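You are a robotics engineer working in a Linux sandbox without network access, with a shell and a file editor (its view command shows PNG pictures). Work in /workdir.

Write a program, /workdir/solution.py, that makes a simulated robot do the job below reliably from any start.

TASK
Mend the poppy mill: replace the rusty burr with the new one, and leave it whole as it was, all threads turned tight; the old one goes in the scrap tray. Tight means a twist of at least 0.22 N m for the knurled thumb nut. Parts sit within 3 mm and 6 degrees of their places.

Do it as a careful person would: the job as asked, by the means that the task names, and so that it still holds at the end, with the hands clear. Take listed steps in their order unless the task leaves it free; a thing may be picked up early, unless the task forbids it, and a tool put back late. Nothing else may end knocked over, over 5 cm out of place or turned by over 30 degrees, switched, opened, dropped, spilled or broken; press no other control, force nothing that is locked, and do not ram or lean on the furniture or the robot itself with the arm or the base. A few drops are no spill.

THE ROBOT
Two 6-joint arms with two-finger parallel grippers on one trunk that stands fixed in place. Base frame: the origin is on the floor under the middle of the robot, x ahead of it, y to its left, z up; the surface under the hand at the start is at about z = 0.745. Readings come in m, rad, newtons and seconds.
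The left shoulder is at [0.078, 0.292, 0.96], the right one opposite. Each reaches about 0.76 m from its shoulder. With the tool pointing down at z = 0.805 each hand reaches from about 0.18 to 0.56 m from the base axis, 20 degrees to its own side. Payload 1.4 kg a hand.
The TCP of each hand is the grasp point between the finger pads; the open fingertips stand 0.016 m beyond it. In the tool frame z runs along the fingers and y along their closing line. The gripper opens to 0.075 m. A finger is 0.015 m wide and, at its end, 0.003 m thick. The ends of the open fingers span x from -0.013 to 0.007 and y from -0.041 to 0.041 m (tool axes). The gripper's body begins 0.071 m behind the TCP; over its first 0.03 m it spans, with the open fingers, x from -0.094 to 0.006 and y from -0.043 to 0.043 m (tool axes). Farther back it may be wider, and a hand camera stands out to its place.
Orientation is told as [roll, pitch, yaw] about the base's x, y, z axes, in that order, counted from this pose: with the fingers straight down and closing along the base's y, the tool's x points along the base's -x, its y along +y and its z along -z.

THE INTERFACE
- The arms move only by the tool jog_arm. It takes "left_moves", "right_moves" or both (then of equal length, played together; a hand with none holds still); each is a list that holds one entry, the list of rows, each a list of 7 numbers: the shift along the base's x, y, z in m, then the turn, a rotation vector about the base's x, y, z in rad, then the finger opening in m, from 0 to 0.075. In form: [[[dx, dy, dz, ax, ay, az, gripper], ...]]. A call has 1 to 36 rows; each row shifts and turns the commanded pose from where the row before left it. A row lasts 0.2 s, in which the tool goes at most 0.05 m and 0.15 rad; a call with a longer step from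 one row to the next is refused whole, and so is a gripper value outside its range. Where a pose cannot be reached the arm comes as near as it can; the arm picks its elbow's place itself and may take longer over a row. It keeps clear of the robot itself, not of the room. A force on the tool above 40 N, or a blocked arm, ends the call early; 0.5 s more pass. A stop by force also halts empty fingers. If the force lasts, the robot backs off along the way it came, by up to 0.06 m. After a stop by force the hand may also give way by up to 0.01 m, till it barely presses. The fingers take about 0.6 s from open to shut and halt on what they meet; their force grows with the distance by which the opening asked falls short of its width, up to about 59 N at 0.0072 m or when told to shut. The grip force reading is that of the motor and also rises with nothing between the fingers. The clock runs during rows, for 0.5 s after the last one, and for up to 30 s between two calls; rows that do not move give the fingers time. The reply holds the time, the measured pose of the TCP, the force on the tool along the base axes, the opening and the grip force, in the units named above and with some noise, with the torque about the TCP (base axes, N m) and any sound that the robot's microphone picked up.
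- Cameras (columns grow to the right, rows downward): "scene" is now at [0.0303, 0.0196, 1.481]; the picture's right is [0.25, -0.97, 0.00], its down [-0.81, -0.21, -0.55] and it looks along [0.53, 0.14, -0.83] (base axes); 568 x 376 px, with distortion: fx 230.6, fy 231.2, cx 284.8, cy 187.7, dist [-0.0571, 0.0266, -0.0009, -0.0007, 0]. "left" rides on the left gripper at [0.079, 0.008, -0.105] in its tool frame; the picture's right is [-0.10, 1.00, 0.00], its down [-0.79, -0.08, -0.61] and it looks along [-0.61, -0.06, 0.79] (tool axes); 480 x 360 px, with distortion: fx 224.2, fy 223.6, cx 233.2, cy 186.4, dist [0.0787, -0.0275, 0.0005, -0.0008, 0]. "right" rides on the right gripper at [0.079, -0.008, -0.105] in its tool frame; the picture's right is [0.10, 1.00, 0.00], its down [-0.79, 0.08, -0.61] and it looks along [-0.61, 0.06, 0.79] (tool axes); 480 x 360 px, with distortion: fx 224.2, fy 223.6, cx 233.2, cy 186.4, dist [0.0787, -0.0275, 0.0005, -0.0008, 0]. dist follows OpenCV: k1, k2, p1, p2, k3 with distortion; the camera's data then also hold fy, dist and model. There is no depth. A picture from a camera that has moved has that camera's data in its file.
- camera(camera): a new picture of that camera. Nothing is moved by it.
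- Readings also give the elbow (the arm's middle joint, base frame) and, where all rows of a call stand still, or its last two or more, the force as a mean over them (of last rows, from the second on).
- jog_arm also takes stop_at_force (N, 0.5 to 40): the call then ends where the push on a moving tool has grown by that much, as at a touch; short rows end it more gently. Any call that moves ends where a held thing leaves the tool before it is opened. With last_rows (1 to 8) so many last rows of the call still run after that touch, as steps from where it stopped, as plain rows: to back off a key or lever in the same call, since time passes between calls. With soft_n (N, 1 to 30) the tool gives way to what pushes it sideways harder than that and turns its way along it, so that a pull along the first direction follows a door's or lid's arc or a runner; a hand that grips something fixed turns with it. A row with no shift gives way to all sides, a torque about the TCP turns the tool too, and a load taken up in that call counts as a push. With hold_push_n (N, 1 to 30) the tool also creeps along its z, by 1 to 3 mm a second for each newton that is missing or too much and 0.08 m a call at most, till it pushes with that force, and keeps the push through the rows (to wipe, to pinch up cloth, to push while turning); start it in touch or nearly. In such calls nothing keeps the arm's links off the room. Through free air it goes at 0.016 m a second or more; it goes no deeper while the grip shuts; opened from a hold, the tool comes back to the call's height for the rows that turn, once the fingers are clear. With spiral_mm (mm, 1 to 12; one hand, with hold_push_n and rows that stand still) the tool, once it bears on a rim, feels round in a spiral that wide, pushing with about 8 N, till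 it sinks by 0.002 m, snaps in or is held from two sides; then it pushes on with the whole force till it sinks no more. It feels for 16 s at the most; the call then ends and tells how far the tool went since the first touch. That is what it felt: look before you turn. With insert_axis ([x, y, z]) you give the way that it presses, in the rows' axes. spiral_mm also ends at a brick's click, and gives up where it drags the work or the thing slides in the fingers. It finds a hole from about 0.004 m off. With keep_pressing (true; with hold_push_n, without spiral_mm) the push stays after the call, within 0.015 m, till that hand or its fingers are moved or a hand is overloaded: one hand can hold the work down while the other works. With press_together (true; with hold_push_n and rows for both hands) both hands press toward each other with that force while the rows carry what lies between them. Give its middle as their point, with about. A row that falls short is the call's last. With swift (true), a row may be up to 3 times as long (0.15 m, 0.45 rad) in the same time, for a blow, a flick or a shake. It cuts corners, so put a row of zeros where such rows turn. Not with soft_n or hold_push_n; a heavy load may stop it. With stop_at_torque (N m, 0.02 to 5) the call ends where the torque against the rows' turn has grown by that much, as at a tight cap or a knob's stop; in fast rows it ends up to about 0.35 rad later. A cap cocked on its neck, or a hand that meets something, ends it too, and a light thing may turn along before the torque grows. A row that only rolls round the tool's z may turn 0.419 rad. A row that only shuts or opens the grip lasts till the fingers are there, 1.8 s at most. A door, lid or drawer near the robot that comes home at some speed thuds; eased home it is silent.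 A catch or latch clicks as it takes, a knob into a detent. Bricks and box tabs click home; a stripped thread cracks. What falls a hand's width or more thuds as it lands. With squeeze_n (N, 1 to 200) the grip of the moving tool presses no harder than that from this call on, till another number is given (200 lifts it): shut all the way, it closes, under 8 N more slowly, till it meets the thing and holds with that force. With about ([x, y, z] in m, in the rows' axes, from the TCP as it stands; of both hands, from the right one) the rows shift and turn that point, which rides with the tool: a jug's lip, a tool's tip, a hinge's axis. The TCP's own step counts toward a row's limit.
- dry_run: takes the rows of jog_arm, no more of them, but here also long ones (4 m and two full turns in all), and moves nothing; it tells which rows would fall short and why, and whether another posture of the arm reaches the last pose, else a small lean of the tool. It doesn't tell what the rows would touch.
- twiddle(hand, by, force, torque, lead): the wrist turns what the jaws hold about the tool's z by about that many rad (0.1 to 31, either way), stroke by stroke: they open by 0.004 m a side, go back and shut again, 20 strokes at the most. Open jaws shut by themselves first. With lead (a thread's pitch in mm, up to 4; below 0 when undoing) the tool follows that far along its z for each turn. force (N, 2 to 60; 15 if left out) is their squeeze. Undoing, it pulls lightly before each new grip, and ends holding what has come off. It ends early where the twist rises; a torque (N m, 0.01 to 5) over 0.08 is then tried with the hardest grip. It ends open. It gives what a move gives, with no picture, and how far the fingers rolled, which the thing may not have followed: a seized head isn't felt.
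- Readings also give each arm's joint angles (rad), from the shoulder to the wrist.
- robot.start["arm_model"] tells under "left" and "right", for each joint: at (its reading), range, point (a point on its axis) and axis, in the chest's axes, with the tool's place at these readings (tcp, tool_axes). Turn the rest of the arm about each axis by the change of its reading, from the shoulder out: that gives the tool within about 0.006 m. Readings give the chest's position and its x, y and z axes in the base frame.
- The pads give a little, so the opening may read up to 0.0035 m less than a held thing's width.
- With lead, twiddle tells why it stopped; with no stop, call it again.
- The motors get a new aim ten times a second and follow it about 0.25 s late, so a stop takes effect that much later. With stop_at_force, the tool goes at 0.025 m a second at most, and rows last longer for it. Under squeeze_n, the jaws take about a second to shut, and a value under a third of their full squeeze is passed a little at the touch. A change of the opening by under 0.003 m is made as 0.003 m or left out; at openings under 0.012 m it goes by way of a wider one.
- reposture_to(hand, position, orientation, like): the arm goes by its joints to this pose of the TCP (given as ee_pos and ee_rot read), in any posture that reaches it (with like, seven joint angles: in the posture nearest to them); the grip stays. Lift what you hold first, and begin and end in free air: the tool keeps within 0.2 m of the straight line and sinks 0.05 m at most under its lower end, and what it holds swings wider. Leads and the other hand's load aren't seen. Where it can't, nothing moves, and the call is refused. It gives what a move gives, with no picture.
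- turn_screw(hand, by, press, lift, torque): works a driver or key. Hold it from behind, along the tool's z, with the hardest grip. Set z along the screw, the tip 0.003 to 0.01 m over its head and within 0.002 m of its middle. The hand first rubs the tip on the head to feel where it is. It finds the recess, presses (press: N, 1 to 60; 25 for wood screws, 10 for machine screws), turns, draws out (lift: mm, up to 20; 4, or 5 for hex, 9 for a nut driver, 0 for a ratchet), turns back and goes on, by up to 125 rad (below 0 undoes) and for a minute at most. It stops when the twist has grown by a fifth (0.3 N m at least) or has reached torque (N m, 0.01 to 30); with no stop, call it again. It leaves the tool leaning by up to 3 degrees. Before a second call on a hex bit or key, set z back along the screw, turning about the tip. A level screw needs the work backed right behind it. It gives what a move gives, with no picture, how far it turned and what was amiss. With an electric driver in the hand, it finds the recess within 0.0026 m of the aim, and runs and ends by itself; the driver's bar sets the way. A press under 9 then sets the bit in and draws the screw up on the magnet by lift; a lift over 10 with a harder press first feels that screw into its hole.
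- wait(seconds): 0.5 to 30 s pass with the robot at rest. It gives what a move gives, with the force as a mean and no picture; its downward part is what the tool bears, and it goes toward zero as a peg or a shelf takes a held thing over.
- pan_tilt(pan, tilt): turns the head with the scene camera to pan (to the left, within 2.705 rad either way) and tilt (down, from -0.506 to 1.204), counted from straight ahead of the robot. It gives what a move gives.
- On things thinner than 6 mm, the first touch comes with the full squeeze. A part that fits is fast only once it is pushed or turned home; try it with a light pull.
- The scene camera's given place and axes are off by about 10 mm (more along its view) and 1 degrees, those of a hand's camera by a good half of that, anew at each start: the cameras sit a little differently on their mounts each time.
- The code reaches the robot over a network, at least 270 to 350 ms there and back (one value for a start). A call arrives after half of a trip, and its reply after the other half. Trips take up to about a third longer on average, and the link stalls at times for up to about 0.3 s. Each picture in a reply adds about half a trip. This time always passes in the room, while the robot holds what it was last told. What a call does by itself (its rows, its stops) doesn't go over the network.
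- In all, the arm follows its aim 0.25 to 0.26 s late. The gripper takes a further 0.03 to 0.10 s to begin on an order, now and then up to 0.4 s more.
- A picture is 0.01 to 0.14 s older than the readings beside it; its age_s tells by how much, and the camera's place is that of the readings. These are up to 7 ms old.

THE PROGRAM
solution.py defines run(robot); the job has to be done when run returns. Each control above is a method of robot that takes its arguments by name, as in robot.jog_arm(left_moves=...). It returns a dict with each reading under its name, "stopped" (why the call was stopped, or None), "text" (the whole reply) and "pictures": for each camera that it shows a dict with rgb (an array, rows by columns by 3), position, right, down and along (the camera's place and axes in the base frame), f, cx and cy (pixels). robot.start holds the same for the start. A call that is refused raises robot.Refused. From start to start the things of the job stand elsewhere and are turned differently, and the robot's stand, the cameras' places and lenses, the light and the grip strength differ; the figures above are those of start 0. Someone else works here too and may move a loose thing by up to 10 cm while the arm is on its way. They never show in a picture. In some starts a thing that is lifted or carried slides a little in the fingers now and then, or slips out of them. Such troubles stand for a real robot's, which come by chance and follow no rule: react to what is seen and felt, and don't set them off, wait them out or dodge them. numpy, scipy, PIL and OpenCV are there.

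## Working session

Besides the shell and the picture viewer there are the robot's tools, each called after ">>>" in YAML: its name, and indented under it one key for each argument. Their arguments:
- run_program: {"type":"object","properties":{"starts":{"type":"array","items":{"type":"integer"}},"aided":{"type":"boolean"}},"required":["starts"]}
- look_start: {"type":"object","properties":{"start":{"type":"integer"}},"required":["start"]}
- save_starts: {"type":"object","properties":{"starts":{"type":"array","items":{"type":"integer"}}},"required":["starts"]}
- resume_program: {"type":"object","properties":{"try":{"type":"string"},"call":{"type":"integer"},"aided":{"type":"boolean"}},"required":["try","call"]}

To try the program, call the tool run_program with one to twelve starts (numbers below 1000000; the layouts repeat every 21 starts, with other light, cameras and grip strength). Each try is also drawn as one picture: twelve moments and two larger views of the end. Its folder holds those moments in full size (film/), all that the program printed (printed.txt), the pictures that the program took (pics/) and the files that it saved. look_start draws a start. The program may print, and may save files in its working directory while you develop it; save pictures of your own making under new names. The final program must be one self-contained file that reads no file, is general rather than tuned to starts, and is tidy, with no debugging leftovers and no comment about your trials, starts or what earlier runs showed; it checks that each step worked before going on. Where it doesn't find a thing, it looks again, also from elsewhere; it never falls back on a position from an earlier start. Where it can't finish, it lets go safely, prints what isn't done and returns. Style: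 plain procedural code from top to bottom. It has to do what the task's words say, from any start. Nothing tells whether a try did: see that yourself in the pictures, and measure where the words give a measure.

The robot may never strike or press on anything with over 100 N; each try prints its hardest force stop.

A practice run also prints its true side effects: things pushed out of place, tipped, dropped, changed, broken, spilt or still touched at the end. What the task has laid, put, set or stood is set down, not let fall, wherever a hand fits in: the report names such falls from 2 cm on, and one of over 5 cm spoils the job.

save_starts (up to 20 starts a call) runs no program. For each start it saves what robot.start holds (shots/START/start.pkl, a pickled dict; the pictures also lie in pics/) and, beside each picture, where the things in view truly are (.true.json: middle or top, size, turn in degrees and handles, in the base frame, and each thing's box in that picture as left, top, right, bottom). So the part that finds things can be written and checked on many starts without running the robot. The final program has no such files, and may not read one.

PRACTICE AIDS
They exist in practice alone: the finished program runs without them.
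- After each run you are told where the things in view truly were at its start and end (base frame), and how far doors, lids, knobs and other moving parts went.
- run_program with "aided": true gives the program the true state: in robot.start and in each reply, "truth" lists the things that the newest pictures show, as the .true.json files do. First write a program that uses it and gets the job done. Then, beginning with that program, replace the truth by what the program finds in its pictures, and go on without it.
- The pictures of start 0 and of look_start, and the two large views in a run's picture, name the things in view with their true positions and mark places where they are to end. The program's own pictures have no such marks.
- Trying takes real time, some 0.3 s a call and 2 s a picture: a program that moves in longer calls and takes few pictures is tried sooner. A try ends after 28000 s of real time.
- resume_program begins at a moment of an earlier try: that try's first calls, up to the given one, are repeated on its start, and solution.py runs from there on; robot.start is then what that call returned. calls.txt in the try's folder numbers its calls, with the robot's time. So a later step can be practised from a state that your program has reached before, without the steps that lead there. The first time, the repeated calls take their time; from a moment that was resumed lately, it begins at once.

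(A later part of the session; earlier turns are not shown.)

View /workdir/v/a.png

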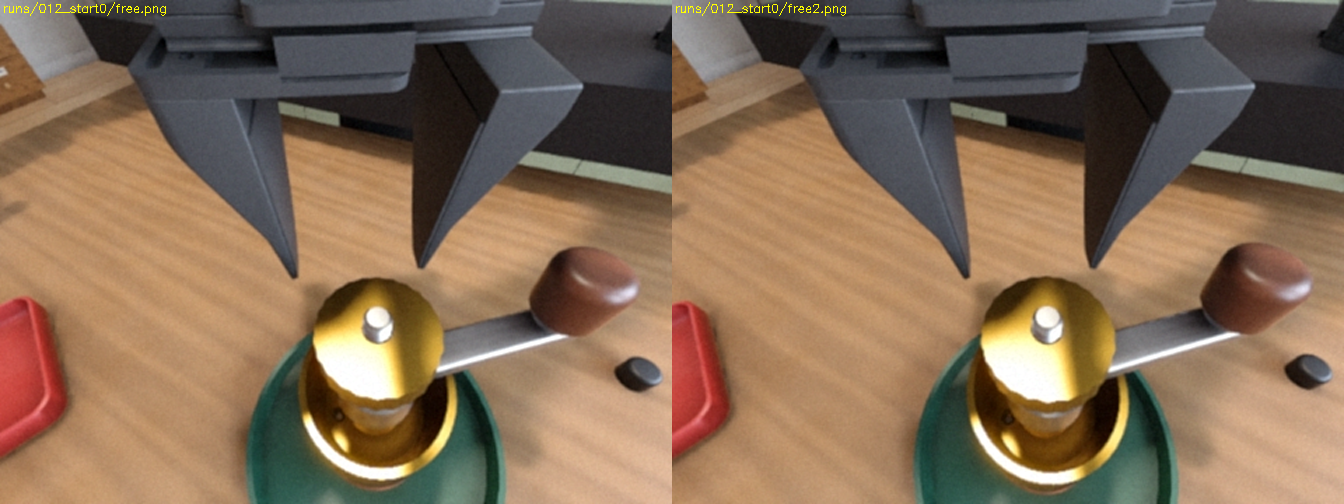

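```bash
cd /workdir && ls runs/013_start0/film | tr '\n' ' '; tail -4 runs/013_start0/calls.txt; cat runs/013_start0/log.txt; cat > solution.py <<'EOF'
import sys
sys.path.insert(0,'/workdir')
from mot import *
def tcp(xy,z,R): return np.r_[xy,.745+z/1000]-R@[0,0,.010]
def run(robot):
    L,Rr=restore(robot,'011_start0/nut2')
    M=np.array([0.441,0.165]); b=-0.34; lean=0.18
    Y=np.linspace(-1.85,1.85,10)+b; z=143
    def arc(Y,z0,z1,g): return [(tcp(M,z,pose(y,lean)),pose(y,lean),g) for y,z in zip(Y,np.linspace(z0,z1,len(Y)))]
    for k in range(3):
        play(L,[(None,None,.031)]*2+arc(Y[1:],z,z+1,.031),swift=True); z+=.74
        play(L,[(None,None,.052)]*2+arc(Y[::-1][1:],z,z,.052),swift=True)
    checkpoint('nut3'); status(L); snap('left','s0')
    grip(L,.031); snap('left','s1')
    for k in range(3):
        try: play(L,arc(Y[1+3*k:4+3*k],z,z,.031),swift=True)
        except RuntimeError: pass
        status(L); truth(snap('left',f's{k+2}'),'nut')
    checkpoint('nut4')
EOF
```

```text
00_95s.png 01_95s.png 02_103s.png 03_103s.png 04_103s.png 05_110s.png 06_110s.png 07_117s.png 08_117s.png 09_117s.png 10_121s.png 11_121s.png 52 110.0 s jog_arm
53 113.5 s jog_arm
54 117.0 s jog_arm
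55 120.8 s jog_arm
   !! stopped in row 10 (left hand): the held thing left the tool; the commanded pose is now the measured one stopped in row 10 (left hand): the held thing left the tool; the commanded pose is now the measured one
```

>>> resume_program:
  try: "011_start0"
  call: 48
  aided: true

```text
start 0: the program ran to its end; ended at 128 s after 17 calls; force stops 0; side effects: pm wheel is still touched; picture: runs/014_start0/film.png
truly, at the start (base frame, m): poppy mill foot middle [0.441, 0.165, 0.821], turned -83.0 degrees; new burr middle [0.528, 0.369, 0.757], turned -105.0 degrees; dark runner middle [0.441, 0.165, 0.809], turned -83.0 degrees; brass hopper middle [0.441, 0.165, 0.837], turned -83.0 degrees; mill crank middle [0.445, 0.131, 0.868], turned -83.0 degrees; thrust collar middle [0.441, 0.165, 0.867], turned -83.0 degrees; knurled thumb nut middle [0.441, 0.165, 0.88], turned -83.0 degrees; axle cap middle [0.441, 0.165, 0.896], turned -83.0 degrees; rusty burr middle [0.441, 0.165, 0.793], turned -83.0 degrees; scrap top [0.543, -0.088, 0.749], turned -113.0 degrees; serviette middle [0.544, -0.363, 0.766], its own corners [[0.512, -0.341, 0.746], [0.521, -0.447, 0.746], [0.634, -0.363, 0.757], [0.534, -0.266, 0.746]], 22% lying open; scrap tray middle [0.543, -0.088, 0.756], turned -113.0 degrees; spares board middle [0.528, 0.369, 0.75], turned -105.0 degrees
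truly, at the end (base frame, m): poppy mill foot middle [0.441, 0.165, 0.821], turned -83.0 degrees; new burr middle [0.528, 0.369, 0.757], turned -105.0 degrees; dark runner middle [0.441, 0.165, 0.809], turned -83.0 degrees; brass hopper middle [0.441, 0.165, 0.837], turned -83.0 degrees; mill crank middle [0.445, 0.131, 0.868], turned -83.0 degrees; thrust collar middle [0.441, 0.164, 0.868], turned -82.0 degrees; knurled thumb nut middle [0.441, 0.164, 0.89], turned -57.0 degrees; axle cap middle [0.332, 0.3, 0.753], turned -83.0 degrees; rusty burr middle [0.441, 0.165, 0.793], turned -83.0 degrees; scrap top [0.543, -0.088, 0.749], turned -113.0 degrees; serviette middle [0.544, -0.363, 0.766], its own corners [[0.512, -0.341, 0.746], [0.521, -0.447, 0.746], [0.634, -0.363, 0.757], [0.534, -0.266, 0.746]], 22% lying open; spares board middle [0.528, 0.369, 0.75], turned -105.0 degrees; scrap tray middle [0.543, -0.088, 0.756], turned -113.0 degrees; mill leaflet middle [0.756, 0.094, 0.878], turned -91.0 degrees
```

```bash
cd /workdir && d=$(ls -d runs/* | tail -1); echo $d; grep -v '^ \[' $d/log.txt | sed 's/  */ /g' | cut -c1-130; python mont.py v/a.png 3 1 $d/s[0-4].png
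```

```text
runs/014_start0
CHECKPOINT nut3 55
 t=118.3 p=[437.5 166. 896.3] rpy=[ -1. -10.6 -125.5] F=[ 4.6 -1.2 -0.5] w=0.0515 gf=0.1
 t=120.2 p=[438.5 164.3 896.6] rpy=[ -0.5 -10.8 -125.7] F=[ 5.3 -1. 1.1] w=0.034 gf=23.5
 t=122.5 p=[441. 166.1 900.1] rpy=[ 0.1 -10.4 -56.5] F=[-2.7 0.9 -2. ] w=0.034 gf=23.5
 truth knurled thumb nut [442. 164. 892.] 161.0 1 [0.884, 0.899]
 t=124.5 p=[440.2 166.3 899.9] rpy=[ 0.4 -10.7 9.5] F=[ 0.5 -0.2 -0.8] w=0.034 gf=22.9
 truth knurled thumb nut [441. 164. 892.] -129.0 1 [0.884, 0.899]
 t=126.4 p=[440.1 165.6 898.7] rpy=[ 0.2 -10.9 80.2] F=[-6.3 2.9 -2.7] w=0.034 gf=23.9
 truth knurled thumb nut [441. 164. 890.] -58.0 1 [0.883, 0.898]
CHECKPOINT nut4 65
```

View /workdir/v/a.png

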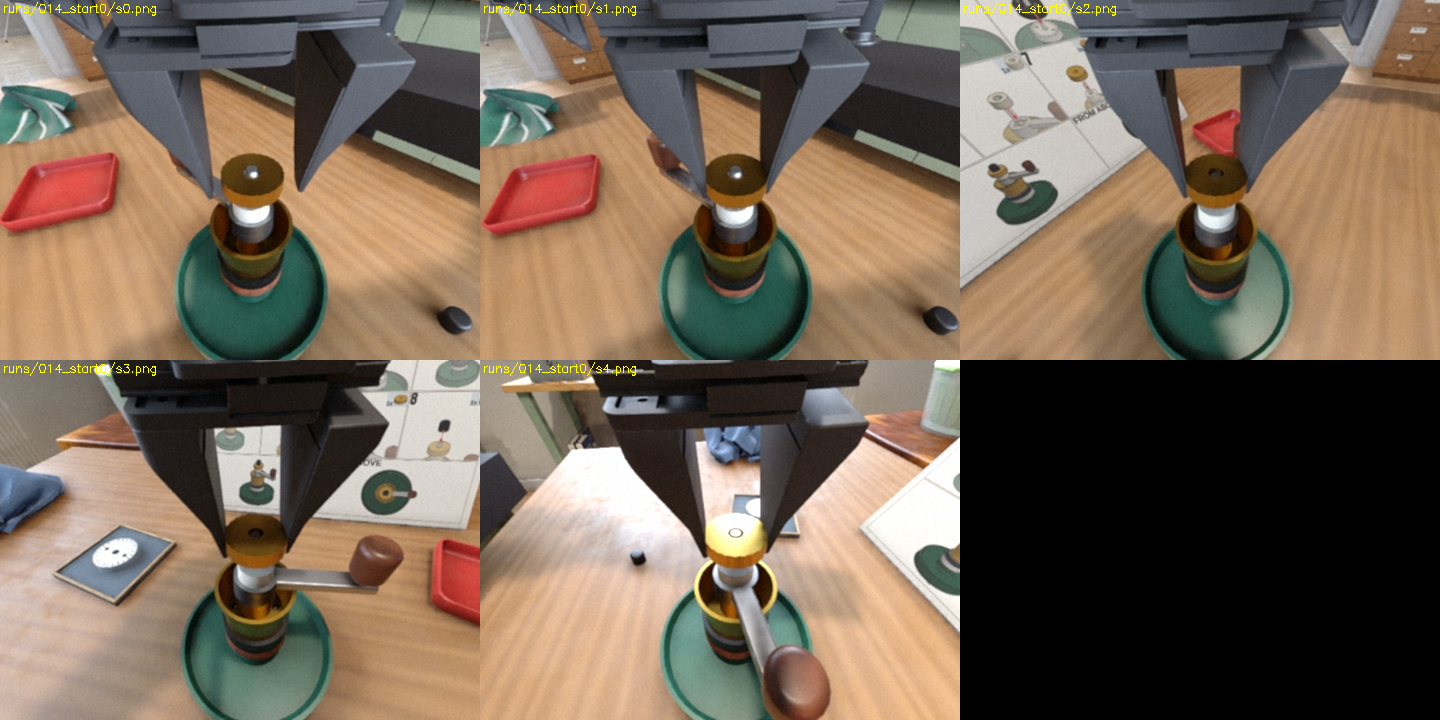

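```bash
cd /workdir && cat > solution.py <<'EOF'
import sys
sys.path.insert(0,'/workdir')
from mot import *
def tcp(xy,z,R): return np.r_[xy,.745+z/1000]-R@[0,0,.010]
def run(robot):
    L,Rr=restore(robot,'014_start0/nut4')
    M=np.array([0.441,0.165]); b=-0.34; lean=0.18
    R=pose(b+1.85,lean)
    go(L,tcp(M,172,R),R,step=.005,learn=False,tag='nut up'); truth(snap('left','nut_up'),'nut')
    def put(name,xy,zg,R,g,top=172):
        go(L,tcp(xy,top,R),R); go(L,tcp(xy,zg+12,R),R); go(L,tcp(xy,zg-2,R),R,step=.004,learn=False,tag='down'); truth(snap('left',name+'_down'),name)
        grip(L,g); go(L,L['p']+[0,0,.04],R); snap('left',name+'_lies'); go(L,tcp(xy,top,R),R)
    put('nut',[.33,.23],9,pose(b+1,lean),.055)
    for n,s in ((7,-1),(7,1),(12,-1),(12,1),(20,-1)):
        t=S['r']['time_s']; q=L['qc'].copy(); Q=[q+np.eye(6)[5]*(-s)*2.8*(k+1)/n for k in range(n)]
        r=read(S['robot'].jog_arm(left_moves=[rows_to(L,Q,[.055]*n,True)],swift=True)); L['qc']=Q[-1]; log('J7',n,r['time_s']-t,(L['qc']-L['q'])*1000,extra(r)[:80]); read(S['robot'].wait(seconds=.5))
    R=pose(b,0.5); go(L,tcp(M,165,R),R,g=.075); snap('left','tip1')
    R=pose(b,0.85); go(L,tcp(M+[.02,0],172,R),R,g=.075); snap('left','tip2')
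    R=pose(b,0.1); go(L,tcp(M,165,R),R,g=.045)
    go(L,tcp(M,124,R),R,step=.01,tol=.001); grip(L,.019); snap('left','collar_grip')
    go(L,tcp(M,170,R),R,step=.008,learn=False,tag='collar up'); truth(snap('left','collar_up'),'collar')
    put('collar',[.33,.37],8,R,.045)
    R=pose(b+1.5,0.0); go(L,tcp(M,170,R),R,g=.05); snap('left','crank0')
    go(L,tcp(M,113,R),R,step=.01,tol=.001); snap('left','crank1')
    checkpoint('crank')
    grip(L,.025); go(L,tcp(M,135,R),R,step=.006,learn=False,tag='crank up'); truth(snap('left','crank2'),'crank','hopper')
    go(L,tcp(M,180,R),R,step=.008,learn=False,tag='crank up'); truth(snap('left','crank3'),'crank','hopper')
    checkpoint('crank2')
EOF
```

```text
(no output)
```

>>> resume_program:
  try: "014_start0"
  call: 65
  aided: true

```text
start 0: the program crashed; ended at 136 s after 4 calls; force stops 0; side effects: none; picture: runs/015_start0/film.png
truly, at the start (base frame, m): poppy mill foot middle [0.441, 0.165, 0.821], turned -83.0 degrees; new burr middle [0.528, 0.369, 0.757], turned -105.0 degrees; dark runner middle [0.441, 0.165, 0.809], turned -83.0 degrees; brass hopper middle [0.441, 0.165, 0.837], turned -83.0 degrees; mill crank middle [0.445, 0.131, 0.868], turned -83.0 degrees; thrust collar middle [0.441, 0.165, 0.867], turned -83.0 degrees; knurled thumb nut middle [0.441, 0.165, 0.88], turned -83.0 degrees; axle cap middle [0.441, 0.165, 0.896], turned -83.0 degrees; rusty burr middle [0.441, 0.165, 0.793], turned -83.0 degrees; scrap top [0.543, -0.088, 0.749], turned -113.0 degrees; serviette middle [0.544, -0.363, 0.766], its own corners [[0.512, -0.341, 0.746], [0.521, -0.447, 0.746], [0.634, -0.363, 0.757], [0.534, -0.266, 0.746]], 22% lying open; scrap tray middle [0.543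, -0.088, 0.756], turned -113.0 degrees; spares board middle [0.528, 0.369, 0.75], turned -105.0 degrees
truly, at the end (base frame, m): poppy mill foot middle [0.441, 0.165, 0.821], turned -83.0 degrees; new burr middle [0.528, 0.369, 0.757], turned -105.0 degrees; dark runner middle [0.441, 0.165, 0.809], turned -83.0 degrees; brass hopper middle [0.441, 0.165, 0.837], turned -83.0 degrees; mill crank middle [0.445, 0.131, 0.868], turned -83.0 degrees; thrust collar middle [0.441, 0.164, 0.868], turned -82.0 degrees; knurled thumb nut middle [0.313, 0.232, 0.752], turned -108.0 degrees; axle cap middle [0.332, 0.3, 0.753], turned -83.0 degrees; rusty burr middle [0.441, 0.165, 0.793], turned -83.0 degrees; scrap top [0.543, -0.088, 0.749], turned -113.0 degrees; serviette middle [0.544, -0.363, 0.766], its own corners [[0.512, -0.341, 0.746], [0.521, -0.447, 0.746], [0.634, -0.363, 0.757], [0.534, -0.266, 0.746]], 22% lying open; spares board middle [0.528, 0.369, 0.75], turned -105.0 degrees; scrap tray middle [0.543, -0.088, 0.756], turned -113.0 degrees; mill leaflet middle [0.756, 0.094, 0.878], turned -91.0 degrees
Traceback (most recent call last):
  File "solution.py", line 13, in run
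    put('nut',[.33,.23],9,pose(b+1,lean),.055)
    ~~~^^^^^^^^^^^^^^^^^^^^^^^^^^^^^^^^^^^^^^^
  File "solution.py", line 11, in put
    go(L,tcp(xy,top,R),R); go(L,tcp(xy,zg+12,R),R); go(L,tcp(xy,zg-2,R),R,step=.004,learn=False,tag='down'); truth(snap('left',name+'_down'),name)
                           ~~^^^^^^^^^^^^^^^^^^^^^
  File "/workdir/mot.py", line 80, in go
    r=follow(a,[(a['p']+(p-a['p'])*f,rot(w*f)@a['Rt']) for f in np.arange(1,n+1)/n],g,**kw)
  File "/workdir/mot.py", line 59, in follow
    r=send(a,Q,g,hold,**kw); lead=a['qc']-a['q']
  File "/workdir/mot.py", line 48, in send
    if r['stopped'] or 'out of reach' in r['text']: raise RuntimeError('stopped')
                                                    ^^^^^^^^^^^^^^^^^^^^^^^^^^^^^
RuntimeError: stopped
```

```bash
cd /workdir; d=$(ls -d runs/* | tail -1); echo $d; grep -v '^ \[' $d/log.txt | sed 's/  */ /g' | cut -c1-130; rm v/a.png; python mont.py v/a.png 3 1 $d/nut_up.png $d/nut_lies.png $d/tip1.png $d/tip2.png $d/collar_up.png $d/collar_lies.png $d/crank[123].png
```

```text
runs/015_start0
nut up [1,0] t=130.5 p=[438.1 161.9 923.1] rpy=[ 0.8 -10.6 86.4] F=[-0.3 0.6 -4.6] w=0.034 gf=23.6
 truth knurled thumb nut [439. 162. 914.] -57.0 2 [0.906, 0.922]
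 !! stopped in row 5 (left hand): the held thing left the tool; the commanded pose is now the measured one heard: thud | stopped i[ WARN:0@0.038] global loadsave.cpp:275 findDecoder imread_('runs/015_start0/nut_lies.png'): can't open/read file: check file path/integrity
Traceback (most recent call last):
  File "/workdir/mont.py", line 17, in <module>
    mont(sys.argv[4:],sys.argv[1],int(sys.argv[2]),float(sys.argv[3]))
    ~~~~^^^^^^^^^^^^^^^^^^^^^^^^^^^^^^^^^^^^^^^^^^^^^^^^^^^^^^^^^^^^^^
  File "/workdir/mont.py", line 7, in mont
    im=cv2.resize(im,None,fx=scale,fy=scale,interpolation=cv2.INTER_CUBIC)
cv2.error: OpenCV(4.12.0) /io/opencv/modules/imgproc/src/resize.cpp:4208: error: (-215:Assertion failed) !ssize.empty() in function 'resize'
```

View /workdir/v/a.png

```text
The path /workdir/v/a.png does not exist. Please provide a valid path.
```

```bash
cd /workdir && cat > solution.py <<'EOF'
import sys
sys.path.insert(0,'/workdir')
from mot import *
def tcp(xy,z,R): return np.r_[xy,.745+z/1000]-R@[0,0,.010]
def run(robot):
    L,Rr=restore(robot,'014_start0/nut4')
    M=np.array([0.441,0.165]); b=-0.34; lean=0.18
    R=pose(b+1.85,lean)
    def rel(n):
        r=snap('left',n)
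        for t in r['truth']:
            if 'nut' in t['name']: log('   in tool',(t['centre']-L['p'])@L['Rt']*1000,t['tilt'])
    rel('r0')
    go(L,tcp(M,172,R),R,step=.005,learn=False,tag='nut up'); rel('r1')
    R=pose(b+1,lean); xy=[.33,.23]
    go(L,tcp(xy,172,R),R,tag='over'); rel('r2')
    for k,z in enumerate((130,90,50,20)): go(L,tcp(xy,z,R),R,step=.015,tag='dn'); rel(f'r{k+3}')
EOF
```

```text
(no output)
```

>>> resume_program:
  try: "014_start0"
  call: 65
  aided: true

```text
start 0: the program ran to its end; ended at 143 s after 13 calls; force stops 0; side effects: pm wheel is still touched; picture: runs/016_start0/film.png
truly, at the start (base frame, m): poppy mill foot middle [0.441, 0.165, 0.821], turned -83.0 degrees; new burr middle [0.528, 0.369, 0.757], turned -105.0 degrees; dark runner middle [0.441, 0.165, 0.809], turned -83.0 degrees; brass hopper middle [0.441, 0.165, 0.837], turned -83.0 degrees; mill crank middle [0.445, 0.131, 0.868], turned -83.0 degrees; thrust collar middle [0.441, 0.165, 0.867], turned -83.0 degrees; knurled thumb nut middle [0.441, 0.165, 0.88], turned -83.0 degrees; axle cap middle [0.441, 0.165, 0.896], turned -83.0 degrees; rusty burr middle [0.441, 0.165, 0.793], turned -83.0 degrees; scrap top [0.543, -0.088, 0.749], turned -113.0 degrees; serviette middle [0.544, -0.363, 0.766], its own corners [[0.512, -0.341, 0.746], [0.521, -0.447, 0.746], [0.634, -0.363, 0.757], [0.534, -0.266, 0.746]], 22% lying open; scrap tray middle [0.543, -0.088, 0.756], turned -113.0 degrees; spares board middle [0.528, 0.369, 0.75], turned -105.0 degrees
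truly, at the end (base frame, m): poppy mill foot middle [0.441, 0.165, 0.821], turned -83.0 degrees; new burr middle [0.528, 0.369, 0.757], turned -105.0 degrees; dark runner middle [0.441, 0.165, 0.809], turned -83.0 degrees; brass hopper middle [0.441, 0.165, 0.837], turned -83.0 degrees; mill crank middle [0.445, 0.131, 0.868], turned -83.0 degrees; thrust collar middle [0.441, 0.164, 0.868], turned -82.0 degrees; knurled thumb nut middle [0.331, 0.228, 0.763], turned -106.0 degrees; axle cap middle [0.332, 0.3, 0.753], turned -83.0 degrees; rusty burr middle [0.441, 0.165, 0.793], turned -83.0 degrees; scrap top [0.543, -0.088, 0.749], turned -113.0 degrees; serviette middle [0.544, -0.363, 0.766], its own corners [[0.512, -0.341, 0.746], [0.521, -0.447, 0.746], [0.634, -0.363, 0.757], [0.534, -0.266, 0.746]], 22% lying open; spares board middle [0.528, 0.369, 0.75], turned -105.0 degrees; scrap tray middle [0.543, -0.088, 0.756], turned -113.0 degrees; mill leaflet middle [0.756, 0.094, 0.878], turned -91.0 degrees
```

```bash
cd /workdir; d=$(ls -d runs/* | tail -1); echo $d; grep -v '^ \[' $d/log.txt | sed 's/  */ /g' | cut -c1-130; python mont.py v/a.png 3 1 $d/r?.png
```

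```text
runs/016_start0
 in tool [ 3.23 -1.03 7.98] 1
nut up [1,0] t=131.0 p=[437.9 162.5 922.9] rpy=[ 0.9 -10.6 86.4] F=[-0.2 0.4 -4.2] w=0.034 gf=23.7
 in tool [ 1.07 -1.23 8.84] 2
over [1,0] t=134.4 p=[325.8 227.3 924.7] rpy=[ 0.1 -10.2 38.4] F=[ 3.8 -2.6 0.1] w=0.034 gf=24.2
 in tool [ 1.41 -1.8 8.57] 1
dn [1,0] t=136.7 p=[326.2 229.2 881.5] rpy=[ 0.6 -10. 37.6] F=[-0.4 -1.3 1.5] w=0.034 gf=23.4
 in tool [ 0.05 -2.73 8.62] 1
dn [1,0] t=138.8 p=[325.8 229. 842.1] rpy=[ 0.7 -9.9 37.6] F=[ 0.8 -1.4 1. ] w=0.034 gf=24.0
 in tool [-0.34 -2.91 9.27] 1
dn [1,0] t=140.9 p=[326.6 228.8 802.9] rpy=[ 0.4 -10.1 37.6] F=[-0.4 -0.7 1.8] w=0.034 gf=23.6
 in tool [-0.38 -2.77 10.13] 1
dn [1,0] t=142.9 p=[327.1 229.3 773. ] rpy=[ 0.4 -10.1 37.8] F=[ 0.4 -1.3 1.5] w=0.034 gf=23.7
 in tool [-0.53 -3.51 10.27] 1
```

View /workdir/v/a.png

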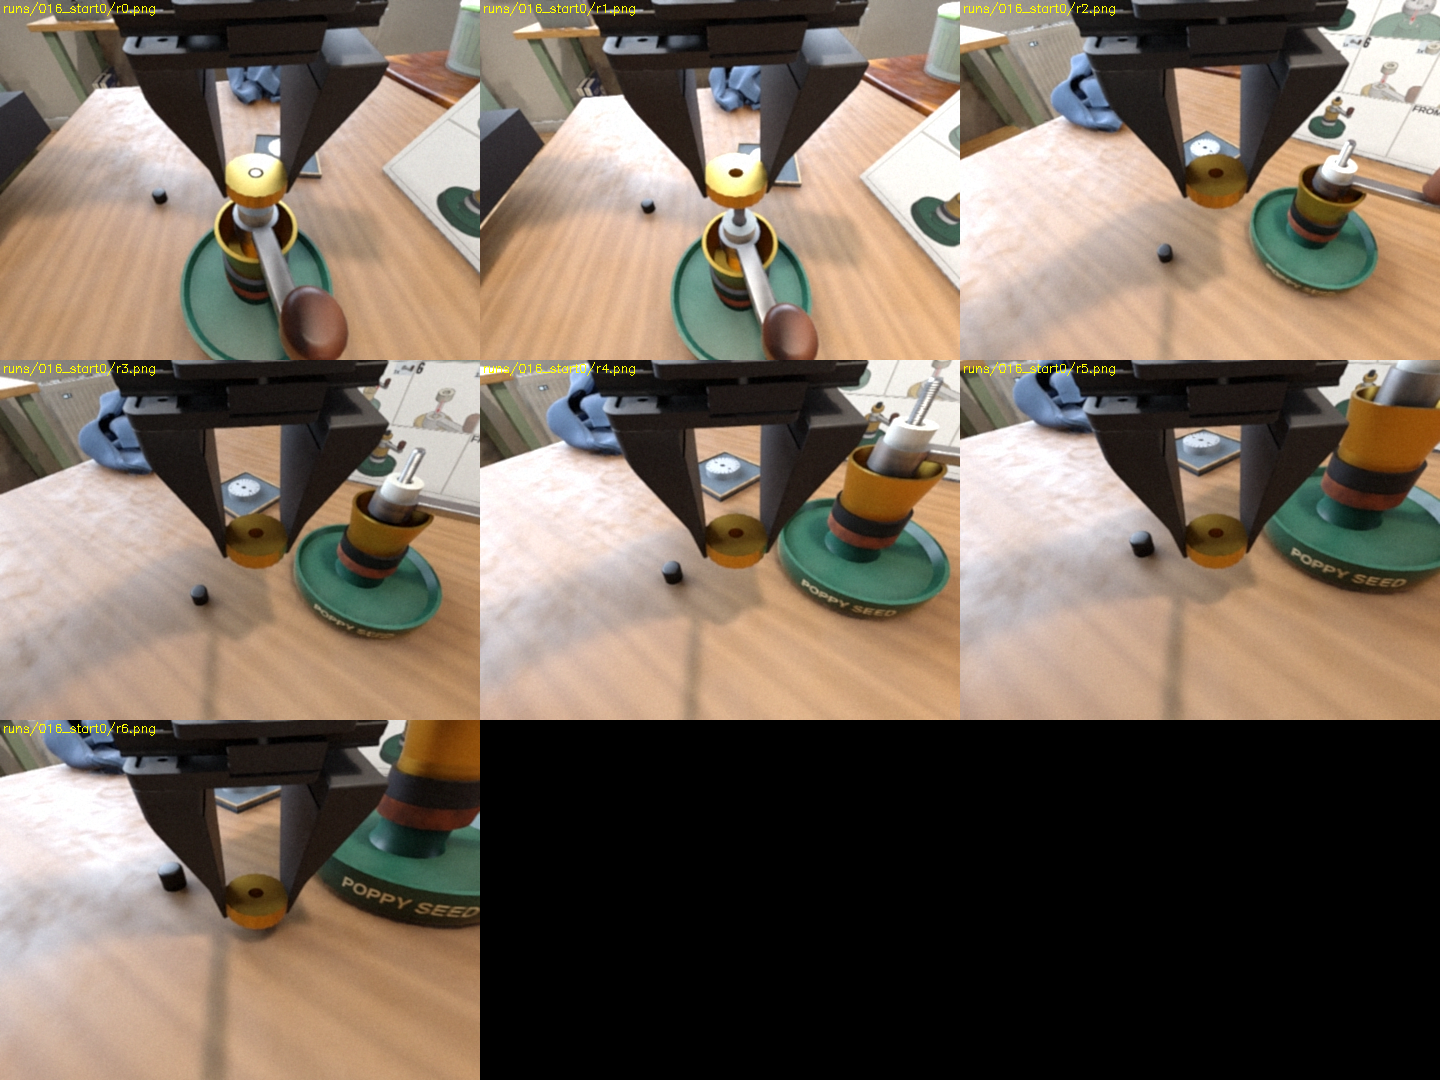

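```bash
cd /workdir && cat > solution.py <<'EOF'
import sys
sys.path.insert(0,'/workdir')
from mot import *
def tcp(xy,z,R): return np.r_[xy,.745+z/1000]-R@[0,0,.010]
def put(L,name,xy,zg,R,g,top=172):
    go(L,tcp(xy,top,R),R); go(L,tcp(xy,zg+14,R),R); go(L,tcp(xy,zg-2,R),R,step=.004,learn=False,tag='down'); truth(snap('left',name+'_down'),name)
    grip(L,g); go(L,L['p']+[0,0,.04],R); snap('left',name+'_lies'); go(L,tcp(xy,top,R),R)
def run(robot):
    L,Rr=restore(robot,'014_start0/nut4')
    M=np.array([0.441,0.165]); b=-0.34; lean=0.18
    R=pose(b+1.85,lean); L['g']=0
    go(L,tcp(M,172,R),R,step=.005,learn=False,tag='nut up'); truth(snap('left','nut_up'),'nut')
    put(L,'nut',[.33,.23],9,pose(b+1,lean),.055)
    for n,s in ((7,-1),(7,1),(12,-1),(12,1),(20,-1)):
        t=S['r']['time_s']; q=L['qc'].copy(); Q=[q+np.eye(6)[5]*(-s)*2.8*(k+1)/n for k in range(n)]
        r=read(S['robot'].jog_arm(left_moves=[rows_to(L,Q,[.055]*n,True)],swift=True)); L['qc']=Q[-1]; log('J7',n,r['time_s']-t,(L['qc']-L['q'])*1000,extra(r)[:80]); read(S['robot'].wait(seconds=.5))
    R=pose(b,0.5); go(L,tcp(M,165,R),R,g=.075); snap('left','tip1')
    R=pose(b,0.85); go(L,tcp(M+[.02,0],172,R),R,g=.075); snap('left','tip2')
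    R=pose(b,0.1); go(L,tcp(M,165,R),R,g=.045)
    checkpoint('collar')
    go(L,tcp(M,124,R),R,step=.01,tol=.001); grip(L,0); snap('left','collar_grip')
    go(L,tcp(M,170,R),R,step=.008,learn=False,tag='collar up'); truth(snap('left','collar_up'),'collar')
    put(L,'collar',[.33,.37],8,R,.045)
    R=pose(b+1.5,0.0); go(L,tcp(M,170,R),R,g=.05); snap('left','crank0')
    go(L,tcp(M,113,R),R,step=.01,tol=.001); snap('left','crank1')
    checkpoint('crank')
    grip(L,0); go(L,tcp(M,135,R),R,step=.006,learn=False,tag='crank up'); truth(snap('left','crank2'),'crank','hopper')
    go(L,tcp(M,180,R),R,step=.008,learn=False,tag='crank up'); truth(snap('left','crank3'),'crank','hopper')
    checkpoint('crank2')
EOF
```

```text
(no output)
```

>>> resume_program:
  try: "014_start0"
  call: 65
  aided: true

```text
start 0: the program crashed; ended at 176 s after 23 calls; force stops 0; side effects: none; picture: runs/017_start0/film.png
truly, at the start (base frame, m): poppy mill foot middle [0.441, 0.165, 0.821], turned -83.0 degrees; new burr middle [0.528, 0.369, 0.757], turned -105.0 degrees; dark runner middle [0.441, 0.165, 0.809], turned -83.0 degrees; brass hopper middle [0.441, 0.165, 0.837], turned -83.0 degrees; mill crank middle [0.445, 0.131, 0.868], turned -83.0 degrees; thrust collar middle [0.441, 0.165, 0.867], turned -83.0 degrees; knurled thumb nut middle [0.441, 0.165, 0.88], turned -83.0 degrees; axle cap middle [0.441, 0.165, 0.896], turned -83.0 degrees; rusty burr middle [0.441, 0.165, 0.793], turned -83.0 degrees; scrap top [0.543, -0.088, 0.749], turned -113.0 degrees; serviette middle [0.544, -0.363, 0.766], its own corners [[0.512, -0.341, 0.746], [0.521, -0.447, 0.746], [0.634, -0.363, 0.757], [0.534, -0.266, 0.746]], 22% lying open; scrap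 tray middle [0.543, -0.088, 0.756], turned -113.0 degrees; spares board middle [0.528, 0.369, 0.75], turned -105.0 degrees
truly, at the end (base frame, m): poppy mill foot middle [0.441, 0.165, 0.821], turned -83.0 degrees; new burr middle [0.528, 0.369, 0.757], turned -105.0 degrees; dark runner middle [0.441, 0.165, 0.809], turned -83.0 degrees; brass hopper middle [0.441, 0.165, 0.837], turned -83.0 degrees; mill crank middle [0.445, 0.131, 0.868], turned -83.0 degrees; thrust collar middle [0.441, 0.164, 0.868], turned -82.0 degrees; knurled thumb nut middle [0.329, 0.23, 0.752], turned -106.0 degrees; axle cap middle [0.332, 0.3, 0.753], turned -83.0 degrees; scrap top [0.543, -0.088, 0.749], turned -113.0 degrees; serviette middle [0.544, -0.363, 0.766], its own corners [[0.512, -0.341, 0.746], [0.521, -0.447, 0.746], [0.634, -0.363, 0.757], [0.534, -0.266, 0.746]], 22% lying open; scrap tray middle [0.543, -0.088, 0.756], turned -113.0 degrees; spares board middle [0.528, 0.369, 0.75], turned -105.0 degrees; mill leaflet middle [0.756, 0.094, 0.878], turned -91.0 degrees
Traceback (most recent call last):
  File "solution.py", line 18, in run
    R=pose(b,0.85); go(L,tcp(M+[.02,0],172,R),R,g=.075); snap('left','tip2')
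                    ~~^^^^^^^^^^^^^^^^^^^^^^^^^^^^^^^^^
  File "/workdir/mot.py", line 80, in go
    r=follow(a,[(a['p']+(p-a['p'])*f,rot(w*f)@a['Rt']) for f in np.arange(1,n+1)/n],g,**kw)
  File "/workdir/mot.py", line 59, in follow
    r=send(a,Q,g,hold,**kw); lead=a['qc']-a['q']
  File "/workdir/mot.py", line 48, in send
    if r['stopped'] or 'out of reach' in r['text']: raise RuntimeError('stopped')
                                                    ^^^^^^^^^^^^^^^^^^^^^^^^^^^^^
RuntimeError: stopped
```

```bash
cd /workdir; d=$(ls -d runs/* | tail -1); echo $d; grep -v '^ \[' $d/log.txt | sed 's/  */ /g' | cut -c1-130; rm v/a.png; python mont.py v/a.png 3 1 $d/tip1.png $d/tip2.png $d/collar_up.png $d/crank[123].png
```

```text
runs/017_start0
nut up [1,0] t=130.5 p=[437.8 161.9 923.2] rpy=[ 0.8 -10.7 86.4] F=[-0.6 0.7 -4.8] w=0.0338 gf=57.3
 truth knurled thumb nut [439. 162. 914.] -57.0 2 [0.906, 0.922]
down [1,0] t=137.8 p=[325.7 228.6 765.2] rpy=[ 0.7 -9.9 37.4] F=[-1.8 1.3 10.1] w=0.0338 gf=57.7
 truth knurled thumb nut [329. 229. 755.] -106.0 2 [0.748, 0.763]
 t=139.5 p=[320.1 235.1 766.3] rpy=[ 2.6 -9.8 36.8] F=[-1. 3.8 13.7] w=0.0542 gf=0.0
J7 7 1.4000000000000057 [ 4.15 -13.51 -17.16 10.07 6.8 1763.63] left hand out of reach, approached as far as the arm can: row 3 (r
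J7 7 2.200000000000017 [-421.25 -134.88 46.68 -27.84 -39.51 1113.46] 
J7 12 3.5 [ -4.21 -12.84 11.17 -20.54 -10.44 1734.42] 
J7 12 3.1999999999999886 [-414.56 -134.95 50.32 -21.6 -42.01 1162.46] 
J7 20 5.099999999999994 [ -3.59 -14.68 8.72 -8.5 -5.45 1683.52] 
 !! None left hand out of reach, approached as far as the arm can: row 7 (row 7: joint 6 at its end (1 is at the shoulder); short [ WARN:0@0.038] global loadsave.cpp:275 findDecoder imread_('runs/017_start0/tip2.png'): can't open/read file: check file path/integrity
Traceback (most recent call last):
  File "/workdir/mont.py", line 17, in <module>
    mont(sys.argv[4:],sys.argv[1],int(sys.argv[2]),float(sys.argv[3]))
    ~~~~^^^^^^^^^^^^^^^^^^^^^^^^^^^^^^^^^^^^^^^^^^^^^^^^^^^^^^^^^^^^^^
  File "/workdir/mont.py", line 7, in mont
    im=cv2.resize(im,None,fx=scale,fy=scale,interpolation=cv2.INTER_CUBIC)
cv2.error: OpenCV(4.12.0) /io/opencv/modules/imgproc/src/resize.cpp:4208: error: (-215:Assertion failed) !ssize.empty() in function 'resize'
```

```bash
cd /workdir && python - <<'EOF'
s=open('solution.py').read()
s=s.replace("    for n,s in ((7,-1),(7,1),(12,-1),(12,1),(20,-1)):","    go(L,[.33,.23,.94],pose(b+1.4,0))\n    for n,s in ((7,-1),(12,1),(20,-1),(7,1)):")
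s=s.replace("[.33,.23],9,","[.33,.23],12,")
s=s.replace("R=pose(b,0.5); go(L,tcp(M,165,R),R,g=.075)","R=pose(b,0.5); go(L,tcp(M,175,R),R,g=.075)")
open('solution.py','w').write(s)
EOF
```

```text
(no output)
```

>>> resume_program:
  try: "014_start0"
  call: 65
  aided: true

```text
start 0: the program crashed; ended at 170 s after 22 calls; force stops 0; side effects: none; picture: runs/018_start0/film.png
truly, at the start (base frame, m): poppy mill foot middle [0.441, 0.165, 0.821], turned -83.0 degrees; new burr middle [0.528, 0.369, 0.757], turned -105.0 degrees; dark runner middle [0.441, 0.165, 0.809], turned -83.0 degrees; brass hopper middle [0.441, 0.165, 0.837], turned -83.0 degrees; mill crank middle [0.445, 0.131, 0.868], turned -83.0 degrees; thrust collar middle [0.441, 0.165, 0.867], turned -83.0 degrees; knurled thumb nut middle [0.441, 0.165, 0.88], turned -83.0 degrees; axle cap middle [0.441, 0.165, 0.896], turned -83.0 degrees; rusty burr middle [0.441, 0.165, 0.793], turned -83.0 degrees; scrap top [0.543, -0.088, 0.749], turned -113.0 degrees; serviette middle [0.544, -0.363, 0.766], its own corners [[0.512, -0.341, 0.746], [0.521, -0.447, 0.746], [0.634, -0.363, 0.757], [0.534, -0.266, 0.746]], 22% lying open; scrap tray middle [0.543, -0.088, 0.756], turned -113.0 degrees; spares board middle [0.528, 0.369, 0.75], turned -105.0 degrees
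truly, at the end (base frame, m): poppy mill foot middle [0.441, 0.165, 0.821], turned -83.0 degrees; brass hopper middle [0.441, 0.165, 0.837], turned -83.0 degrees; mill crank middle [0.445, 0.131, 0.868], turned -83.0 degrees; thrust collar middle [0.441, 0.164, 0.868], turned -82.0 degrees; knurled thumb nut middle [0.327, 0.23, 0.752], turned -106.0 degrees; axle cap middle [0.332, 0.3, 0.753], turned -83.0 degrees; scrap top [0.543, -0.088, 0.749], turned -113.0 degrees; serviette middle [0.544, -0.363, 0.766], its own corners [[0.512, -0.341, 0.746], [0.521, -0.447, 0.746], [0.634, -0.363, 0.757], [0.534, -0.266, 0.746]], 22% lying open; scrap tray middle [0.543, -0.088, 0.756], turned -113.0 degrees; mill leaflet middle [0.756, 0.094, 0.878], turned -91.0 degrees
Traceback (most recent call last):
  File "solution.py", line 19, in run
    R=pose(b,0.85); go(L,tcp(M+[.02,0],172,R),R,g=.075); snap('left','tip2')
                    ~~^^^^^^^^^^^^^^^^^^^^^^^^^^^^^^^^^
  File "/workdir/mot.py", line 80, in go
    r=follow(a,[(a['p']+(p-a['p'])*f,rot(w*f)@a['Rt']) for f in np.arange(1,n+1)/n],g,**kw)
  File "/workdir/mot.py", line 59, in follow
    r=send(a,Q,g,hold,**kw); lead=a['qc']-a['q']
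  File "/workdir/mot.py", line 48, in send
    if r['stopped'] or 'out of reach' in r['text']: raise RuntimeError('stopped')
                                                    ^^^^^^^^^^^^^^^^^^^^^^^^^^^^^
RuntimeError: stopped
```

```bash
cd /workdir; d=$(ls -d runs/* | tail -1); echo $d; grep -v '^ \[' $d/log.txt | sed 's/  */ /g' | cut -c1-130; rm -f v/a.png; python mont.py v/a.png 3 1 $d/tip1.png $d/tip2.png $d/collar_up.png $d/crank[123].png
```

```text
runs/018_start0
nut up [1,0] t=130.5 p=[437.8 161.9 923.2] rpy=[ 0.8 -10.7 86.4] F=[-0.6 0.7 -4.8] w=0.0338 gf=57.3
 truth knurled thumb nut [439. 162. 914.] -57.0 2 [0.906, 0.922]
down [1,0] t=137.8 p=[324.3 229.7 765.6] rpy=[ 0.8 -9.8 37.7] F=[-2.8 1. 6.8] w=0.0338 gf=57.7
 truth knurled thumb nut [327. 229. 755.] -106.0 2 [0.748, 0.763]
 t=139.5 p=[318.7 235.1 766.3] rpy=[ 2.5 -9.5 37.3] F=[-2.3 2.6 10.5] w=0.0545 gf=0.0
J7 7 1.5 [ -11.04 15.69 -17.92 8.39 -11.5 1994.9 ] left hand out of reach, approached as far as the arm can: row 3 (row 3: joint 6
J7 12 3.200000000000017 [-435.71 -165.2 180.32 -38.91 -6.11 1445.82] 
J7 20 4.900000000000006 [ -9.9 -16.24 8.36 -13.41 -10.06 2001.31] 
J7 7 2.1999999999999886 [-438.58 -169.77 178.13 -37.09 -5.92 1403.27] 
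 !! None left hand out of reach, approached as far as the arm can: row 4 (row 4: joint 6 at its end (1 is at the shoulder); short [ WARN:0@0.044] global loadsave.cpp:275 findDecoder imread_('runs/018_start0/tip2.png'): can't open/read file: check file path/integrity
Traceback (most recent call last):
  File "/workdir/mont.py", line 17, in <module>
    mont(sys.argv[4:],sys.argv[1],int(sys.argv[2]),float(sys.argv[3]))
    ~~~~^^^^^^^^^^^^^^^^^^^^^^^^^^^^^^^^^^^^^^^^^^^^^^^^^^^^^^^^^^^^^^
  File "/workdir/mont.py", line 7, in mont
    im=cv2.resize(im,None,fx=scale,fy=scale,interpolation=cv2.INTER_CUBIC)
cv2.error: OpenCV(4.12.0) /io/opencv/modules/imgproc/src/resize.cpp:4208: error: (-215:Assertion failed) !ssize.empty() in function 'resize'
```

```bash
cd /workdir && sed -i 's/((7,-1),(12,1),(20,-1),(7,1))/((7,1),(12,-1),(20,1),(7,-1))/' solution.py
```

```text
(no output)
```

>>> resume_program:
  try: "014_start0"
  call: 65
  aided: true

```text
start 0: the program ran to its end; ended at 215 s after 53 calls; force stops 0; side effects: pm crank is still touched; picture: runs/019_start0/film.png
truly, at the start (base frame, m): poppy mill foot middle [0.441, 0.165, 0.821], turned -83.0 degrees; new burr middle [0.528, 0.369, 0.757], turned -105.0 degrees; dark runner middle [0.441, 0.165, 0.809], turned -83.0 degrees; brass hopper middle [0.441, 0.165, 0.837], turned -83.0 degrees; mill crank middle [0.445, 0.131, 0.868], turned -83.0 degrees; thrust collar middle [0.441, 0.165, 0.867], turned -83.0 degrees; knurled thumb nut middle [0.441, 0.165, 0.88], turned -83.0 degrees; axle cap middle [0.441, 0.165, 0.896], turned -83.0 degrees; rusty burr middle [0.441, 0.165, 0.793], turned -83.0 degrees; scrap top [0.543, -0.088, 0.749], turned -113.0 degrees; serviette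 middle [0.544, -0.363, 0.766], its own corners [[0.512, -0.341, 0.746], [0.521, -0.447, 0.746], [0.634, -0.363, 0.757], [0.534, -0.266, 0.746]], 22% lying open; scrap tray middle [0.543, -0.088, 0.756], turned -113.0 degrees; spares board middle [0.528, 0.369, 0.75], turned -105.0 degrees
truly, at the end (base frame, m): poppy mill foot middle [0.441, 0.165, 0.821], turned -83.0 degrees; new burr middle [0.528, 0.369, 0.757], turned -105.0 degrees; dark runner middle [0.441, 0.165, 0.809], turned -83.0 degrees; brass hopper middle [0.441, 0.165, 0.837], turned -82.0 degrees; mill crank middle [0.446, 0.131, 0.929], turned -82.0 degrees; thrust collar middle [0.33, 0.371, 0.751], turned -88.0 degrees; knurled thumb nut middle [0.327, 0.23, 0.752], turned -106.0 degrees; axle cap middle [0.332, 0.3, 0.753], turned -83.0 degrees; rusty burr middle [0.441, 0.165, 0.793], turned -83.0 degrees; scrap top [0.543, -0.088, 0.749], turned -113.0 degrees; serviette middle [0.544, -0.363, 0.766], its own corners [[0.512, -0.341, 0.746], [0.521, -0.447, 0.746], [0.634, -0.363, 0.757], [0.534, -0.266, 0.746]], 22% lying open; spares board middle [0.528, 0.369, 0.75], turned -105.0 degrees; scrap tray middle [0.543, -0.088, 0.756], turned -113.0 degrees; mill leaflet middle [0.756, 0.094, 0.878], turned -91.0 degrees
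```

```bash
cd /workdir; d=$(ls -d runs/* | tail -1); echo $d; grep -v '^ \[' $d/log.txt | sed 's/  */ /g' | cut -c1-130; rm -f v/a.png; python mont.py v/a.png 3 1 $d/tip1.png $d/tip2.png $d/collar_up.png $d/crank[123].png
```

```text
runs/019_start0
nut up [1,0] t=130.5 p=[437.8 161.9 923.2] rpy=[ 0.8 -10.7 86.4] F=[-0.6 0.7 -4.8] w=0.0338 gf=57.3
 truth knurled thumb nut [439. 162. 914.] -57.0 2 [0.906, 0.922]
down [1,0] t=137.8 p=[324.6 229.3 765.6] rpy=[ 1. -9.7 37.6] F=[-1.4 0.6 6.8] w=0.0338 gf=57.7
 truth knurled thumb nut [328. 229. 755.] -106.0 2 [0.748, 0.763]
 t=139.5 p=[319. 234.8 766.5] rpy=[ 2.7 -9.6 37.1] F=[ 0.5 1.8 11.1] w=0.0545 gf=0.0
J7 7 2.1999999999999886 [ -11.13 15.07 -16.2 7.67 -7.21 -141.11] 
J7 12 3.5 [ -8.66 13.96 -14.83 4.98 -2.49 22.23] 
J7 20 4.900000000000006 [ -8.76 13.06 -12.83 3.77 -4.59 -59.43] 
J7 7 2.299999999999983 [ -8.69 12.09 -12.35 5.14 -2.48 114.09] 
CHECKPOINT collar 90
 t=179.9 p=[441.4 164.8 879.5] rpy=[ -0.7 -6.4 -19.4] F=[-0.9 -0.5 0.7] w=0.0213 gf=59.3
collar up [1,0] t=182.6 p=[442.4 164. 926.2] rpy=[ -0.2 -6.1 -19.6] F=[ 0.1 0.3 -2.2] w=0.021 gf=59.2
 truth thrust collar [441. 165. 910.] -87.0 0 [0.904, 0.916]
down [1,0] t=189.9 p=[326. 370.3 767.9] rpy=[ -0.3 -5. -19.6] F=[-2.7 -1.9 12. ] w=0.021 gf=58.8
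 truth thrust collar [330. 371. 751.] -88.0 1 [0.745, 0.757]
 t=191.7 p=[326.6 368.9 764.4] rpy=[ -0.6 -5.1 -19.3] F=[-0.8 -2.2 11.4] w=0.0447 gf=0.0
CHECKPOINT crank 112
 t=208.2 p=[440.5 164.4 867.4] rpy=[ 0.3 -0.1 66.4] F=[ 2.2 -0.5 0.8] w=0.0288 gf=58.9
crank up [1,0] t=210.1 p=[440. 166.1 885.1] rpy=[ 0.9 -0. 66.5] F=[ 1.9 -1.1 -3.7] w=0.0288 gf=58.5
 truth brass hopper [441. 165. 837.] -82.0 0 [0.813, 0.86]
 truth mill crank [446. 131. 886.] -82.0 3 [0.858, 0.913]
crank up [1,0] t=213.0 p=[440.7 165.2 929.3] rpy=[ 0.8 -0. 66.4] F=[-0.1 -0.3 -4.3] w=0.0288 gf=59.3
 truth brass hopper [441. 165. 837.] -82.0 0 [0.813, 0.86]
 truth mill crank [446. 131. 929.] -82.0 3 [0.902, 0.956]
CHECKPOINT crank2 118
```

View /workdir/v/a.png

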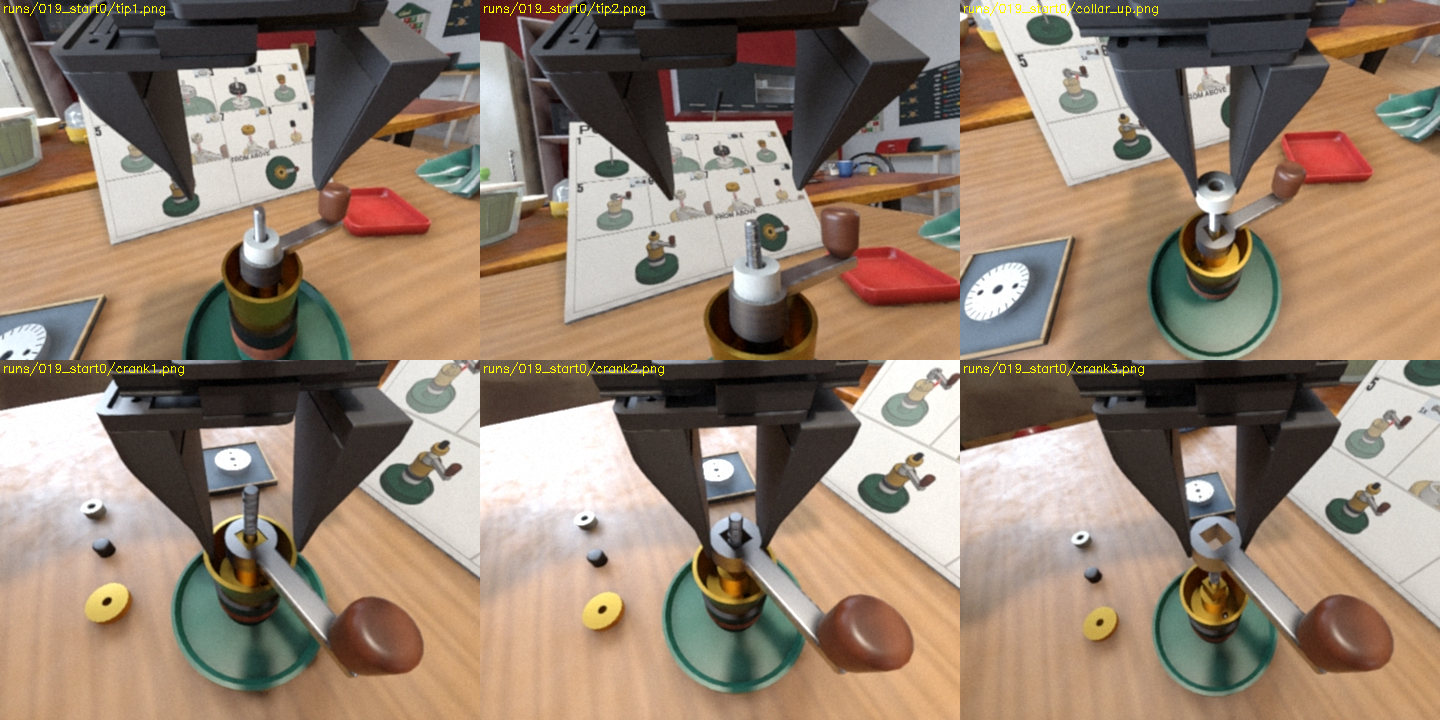

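```bash
cd /workdir && python -c "
import cv2
from mont import mont
d='runs/019_start0/'
def c(n,x,y,r,s): return cv2.resize(cv2.imread(d+n+'.png')[y-r:y+r,x-r:x+r],None,fx=s,fy=s,interpolation=cv2.INTER_CUBIC)
f=lambda n:cv2.resize(cv2.imread(n),(480,360))
print(cv2.imread('runs/013_start0/film/11_121s.png').shape)
mont([c('tip2',275,250,40,6),c('collar_up',255,210,40,6),c('crank1',250,155,40,6),c('crank3',255,210,60,4),f('runs/013_start0/film/11_121s.png'),c('nut_lies',240,230,80,3)],'v/a.png',3,1)
"
```

```text
(400, 640, 3)
```

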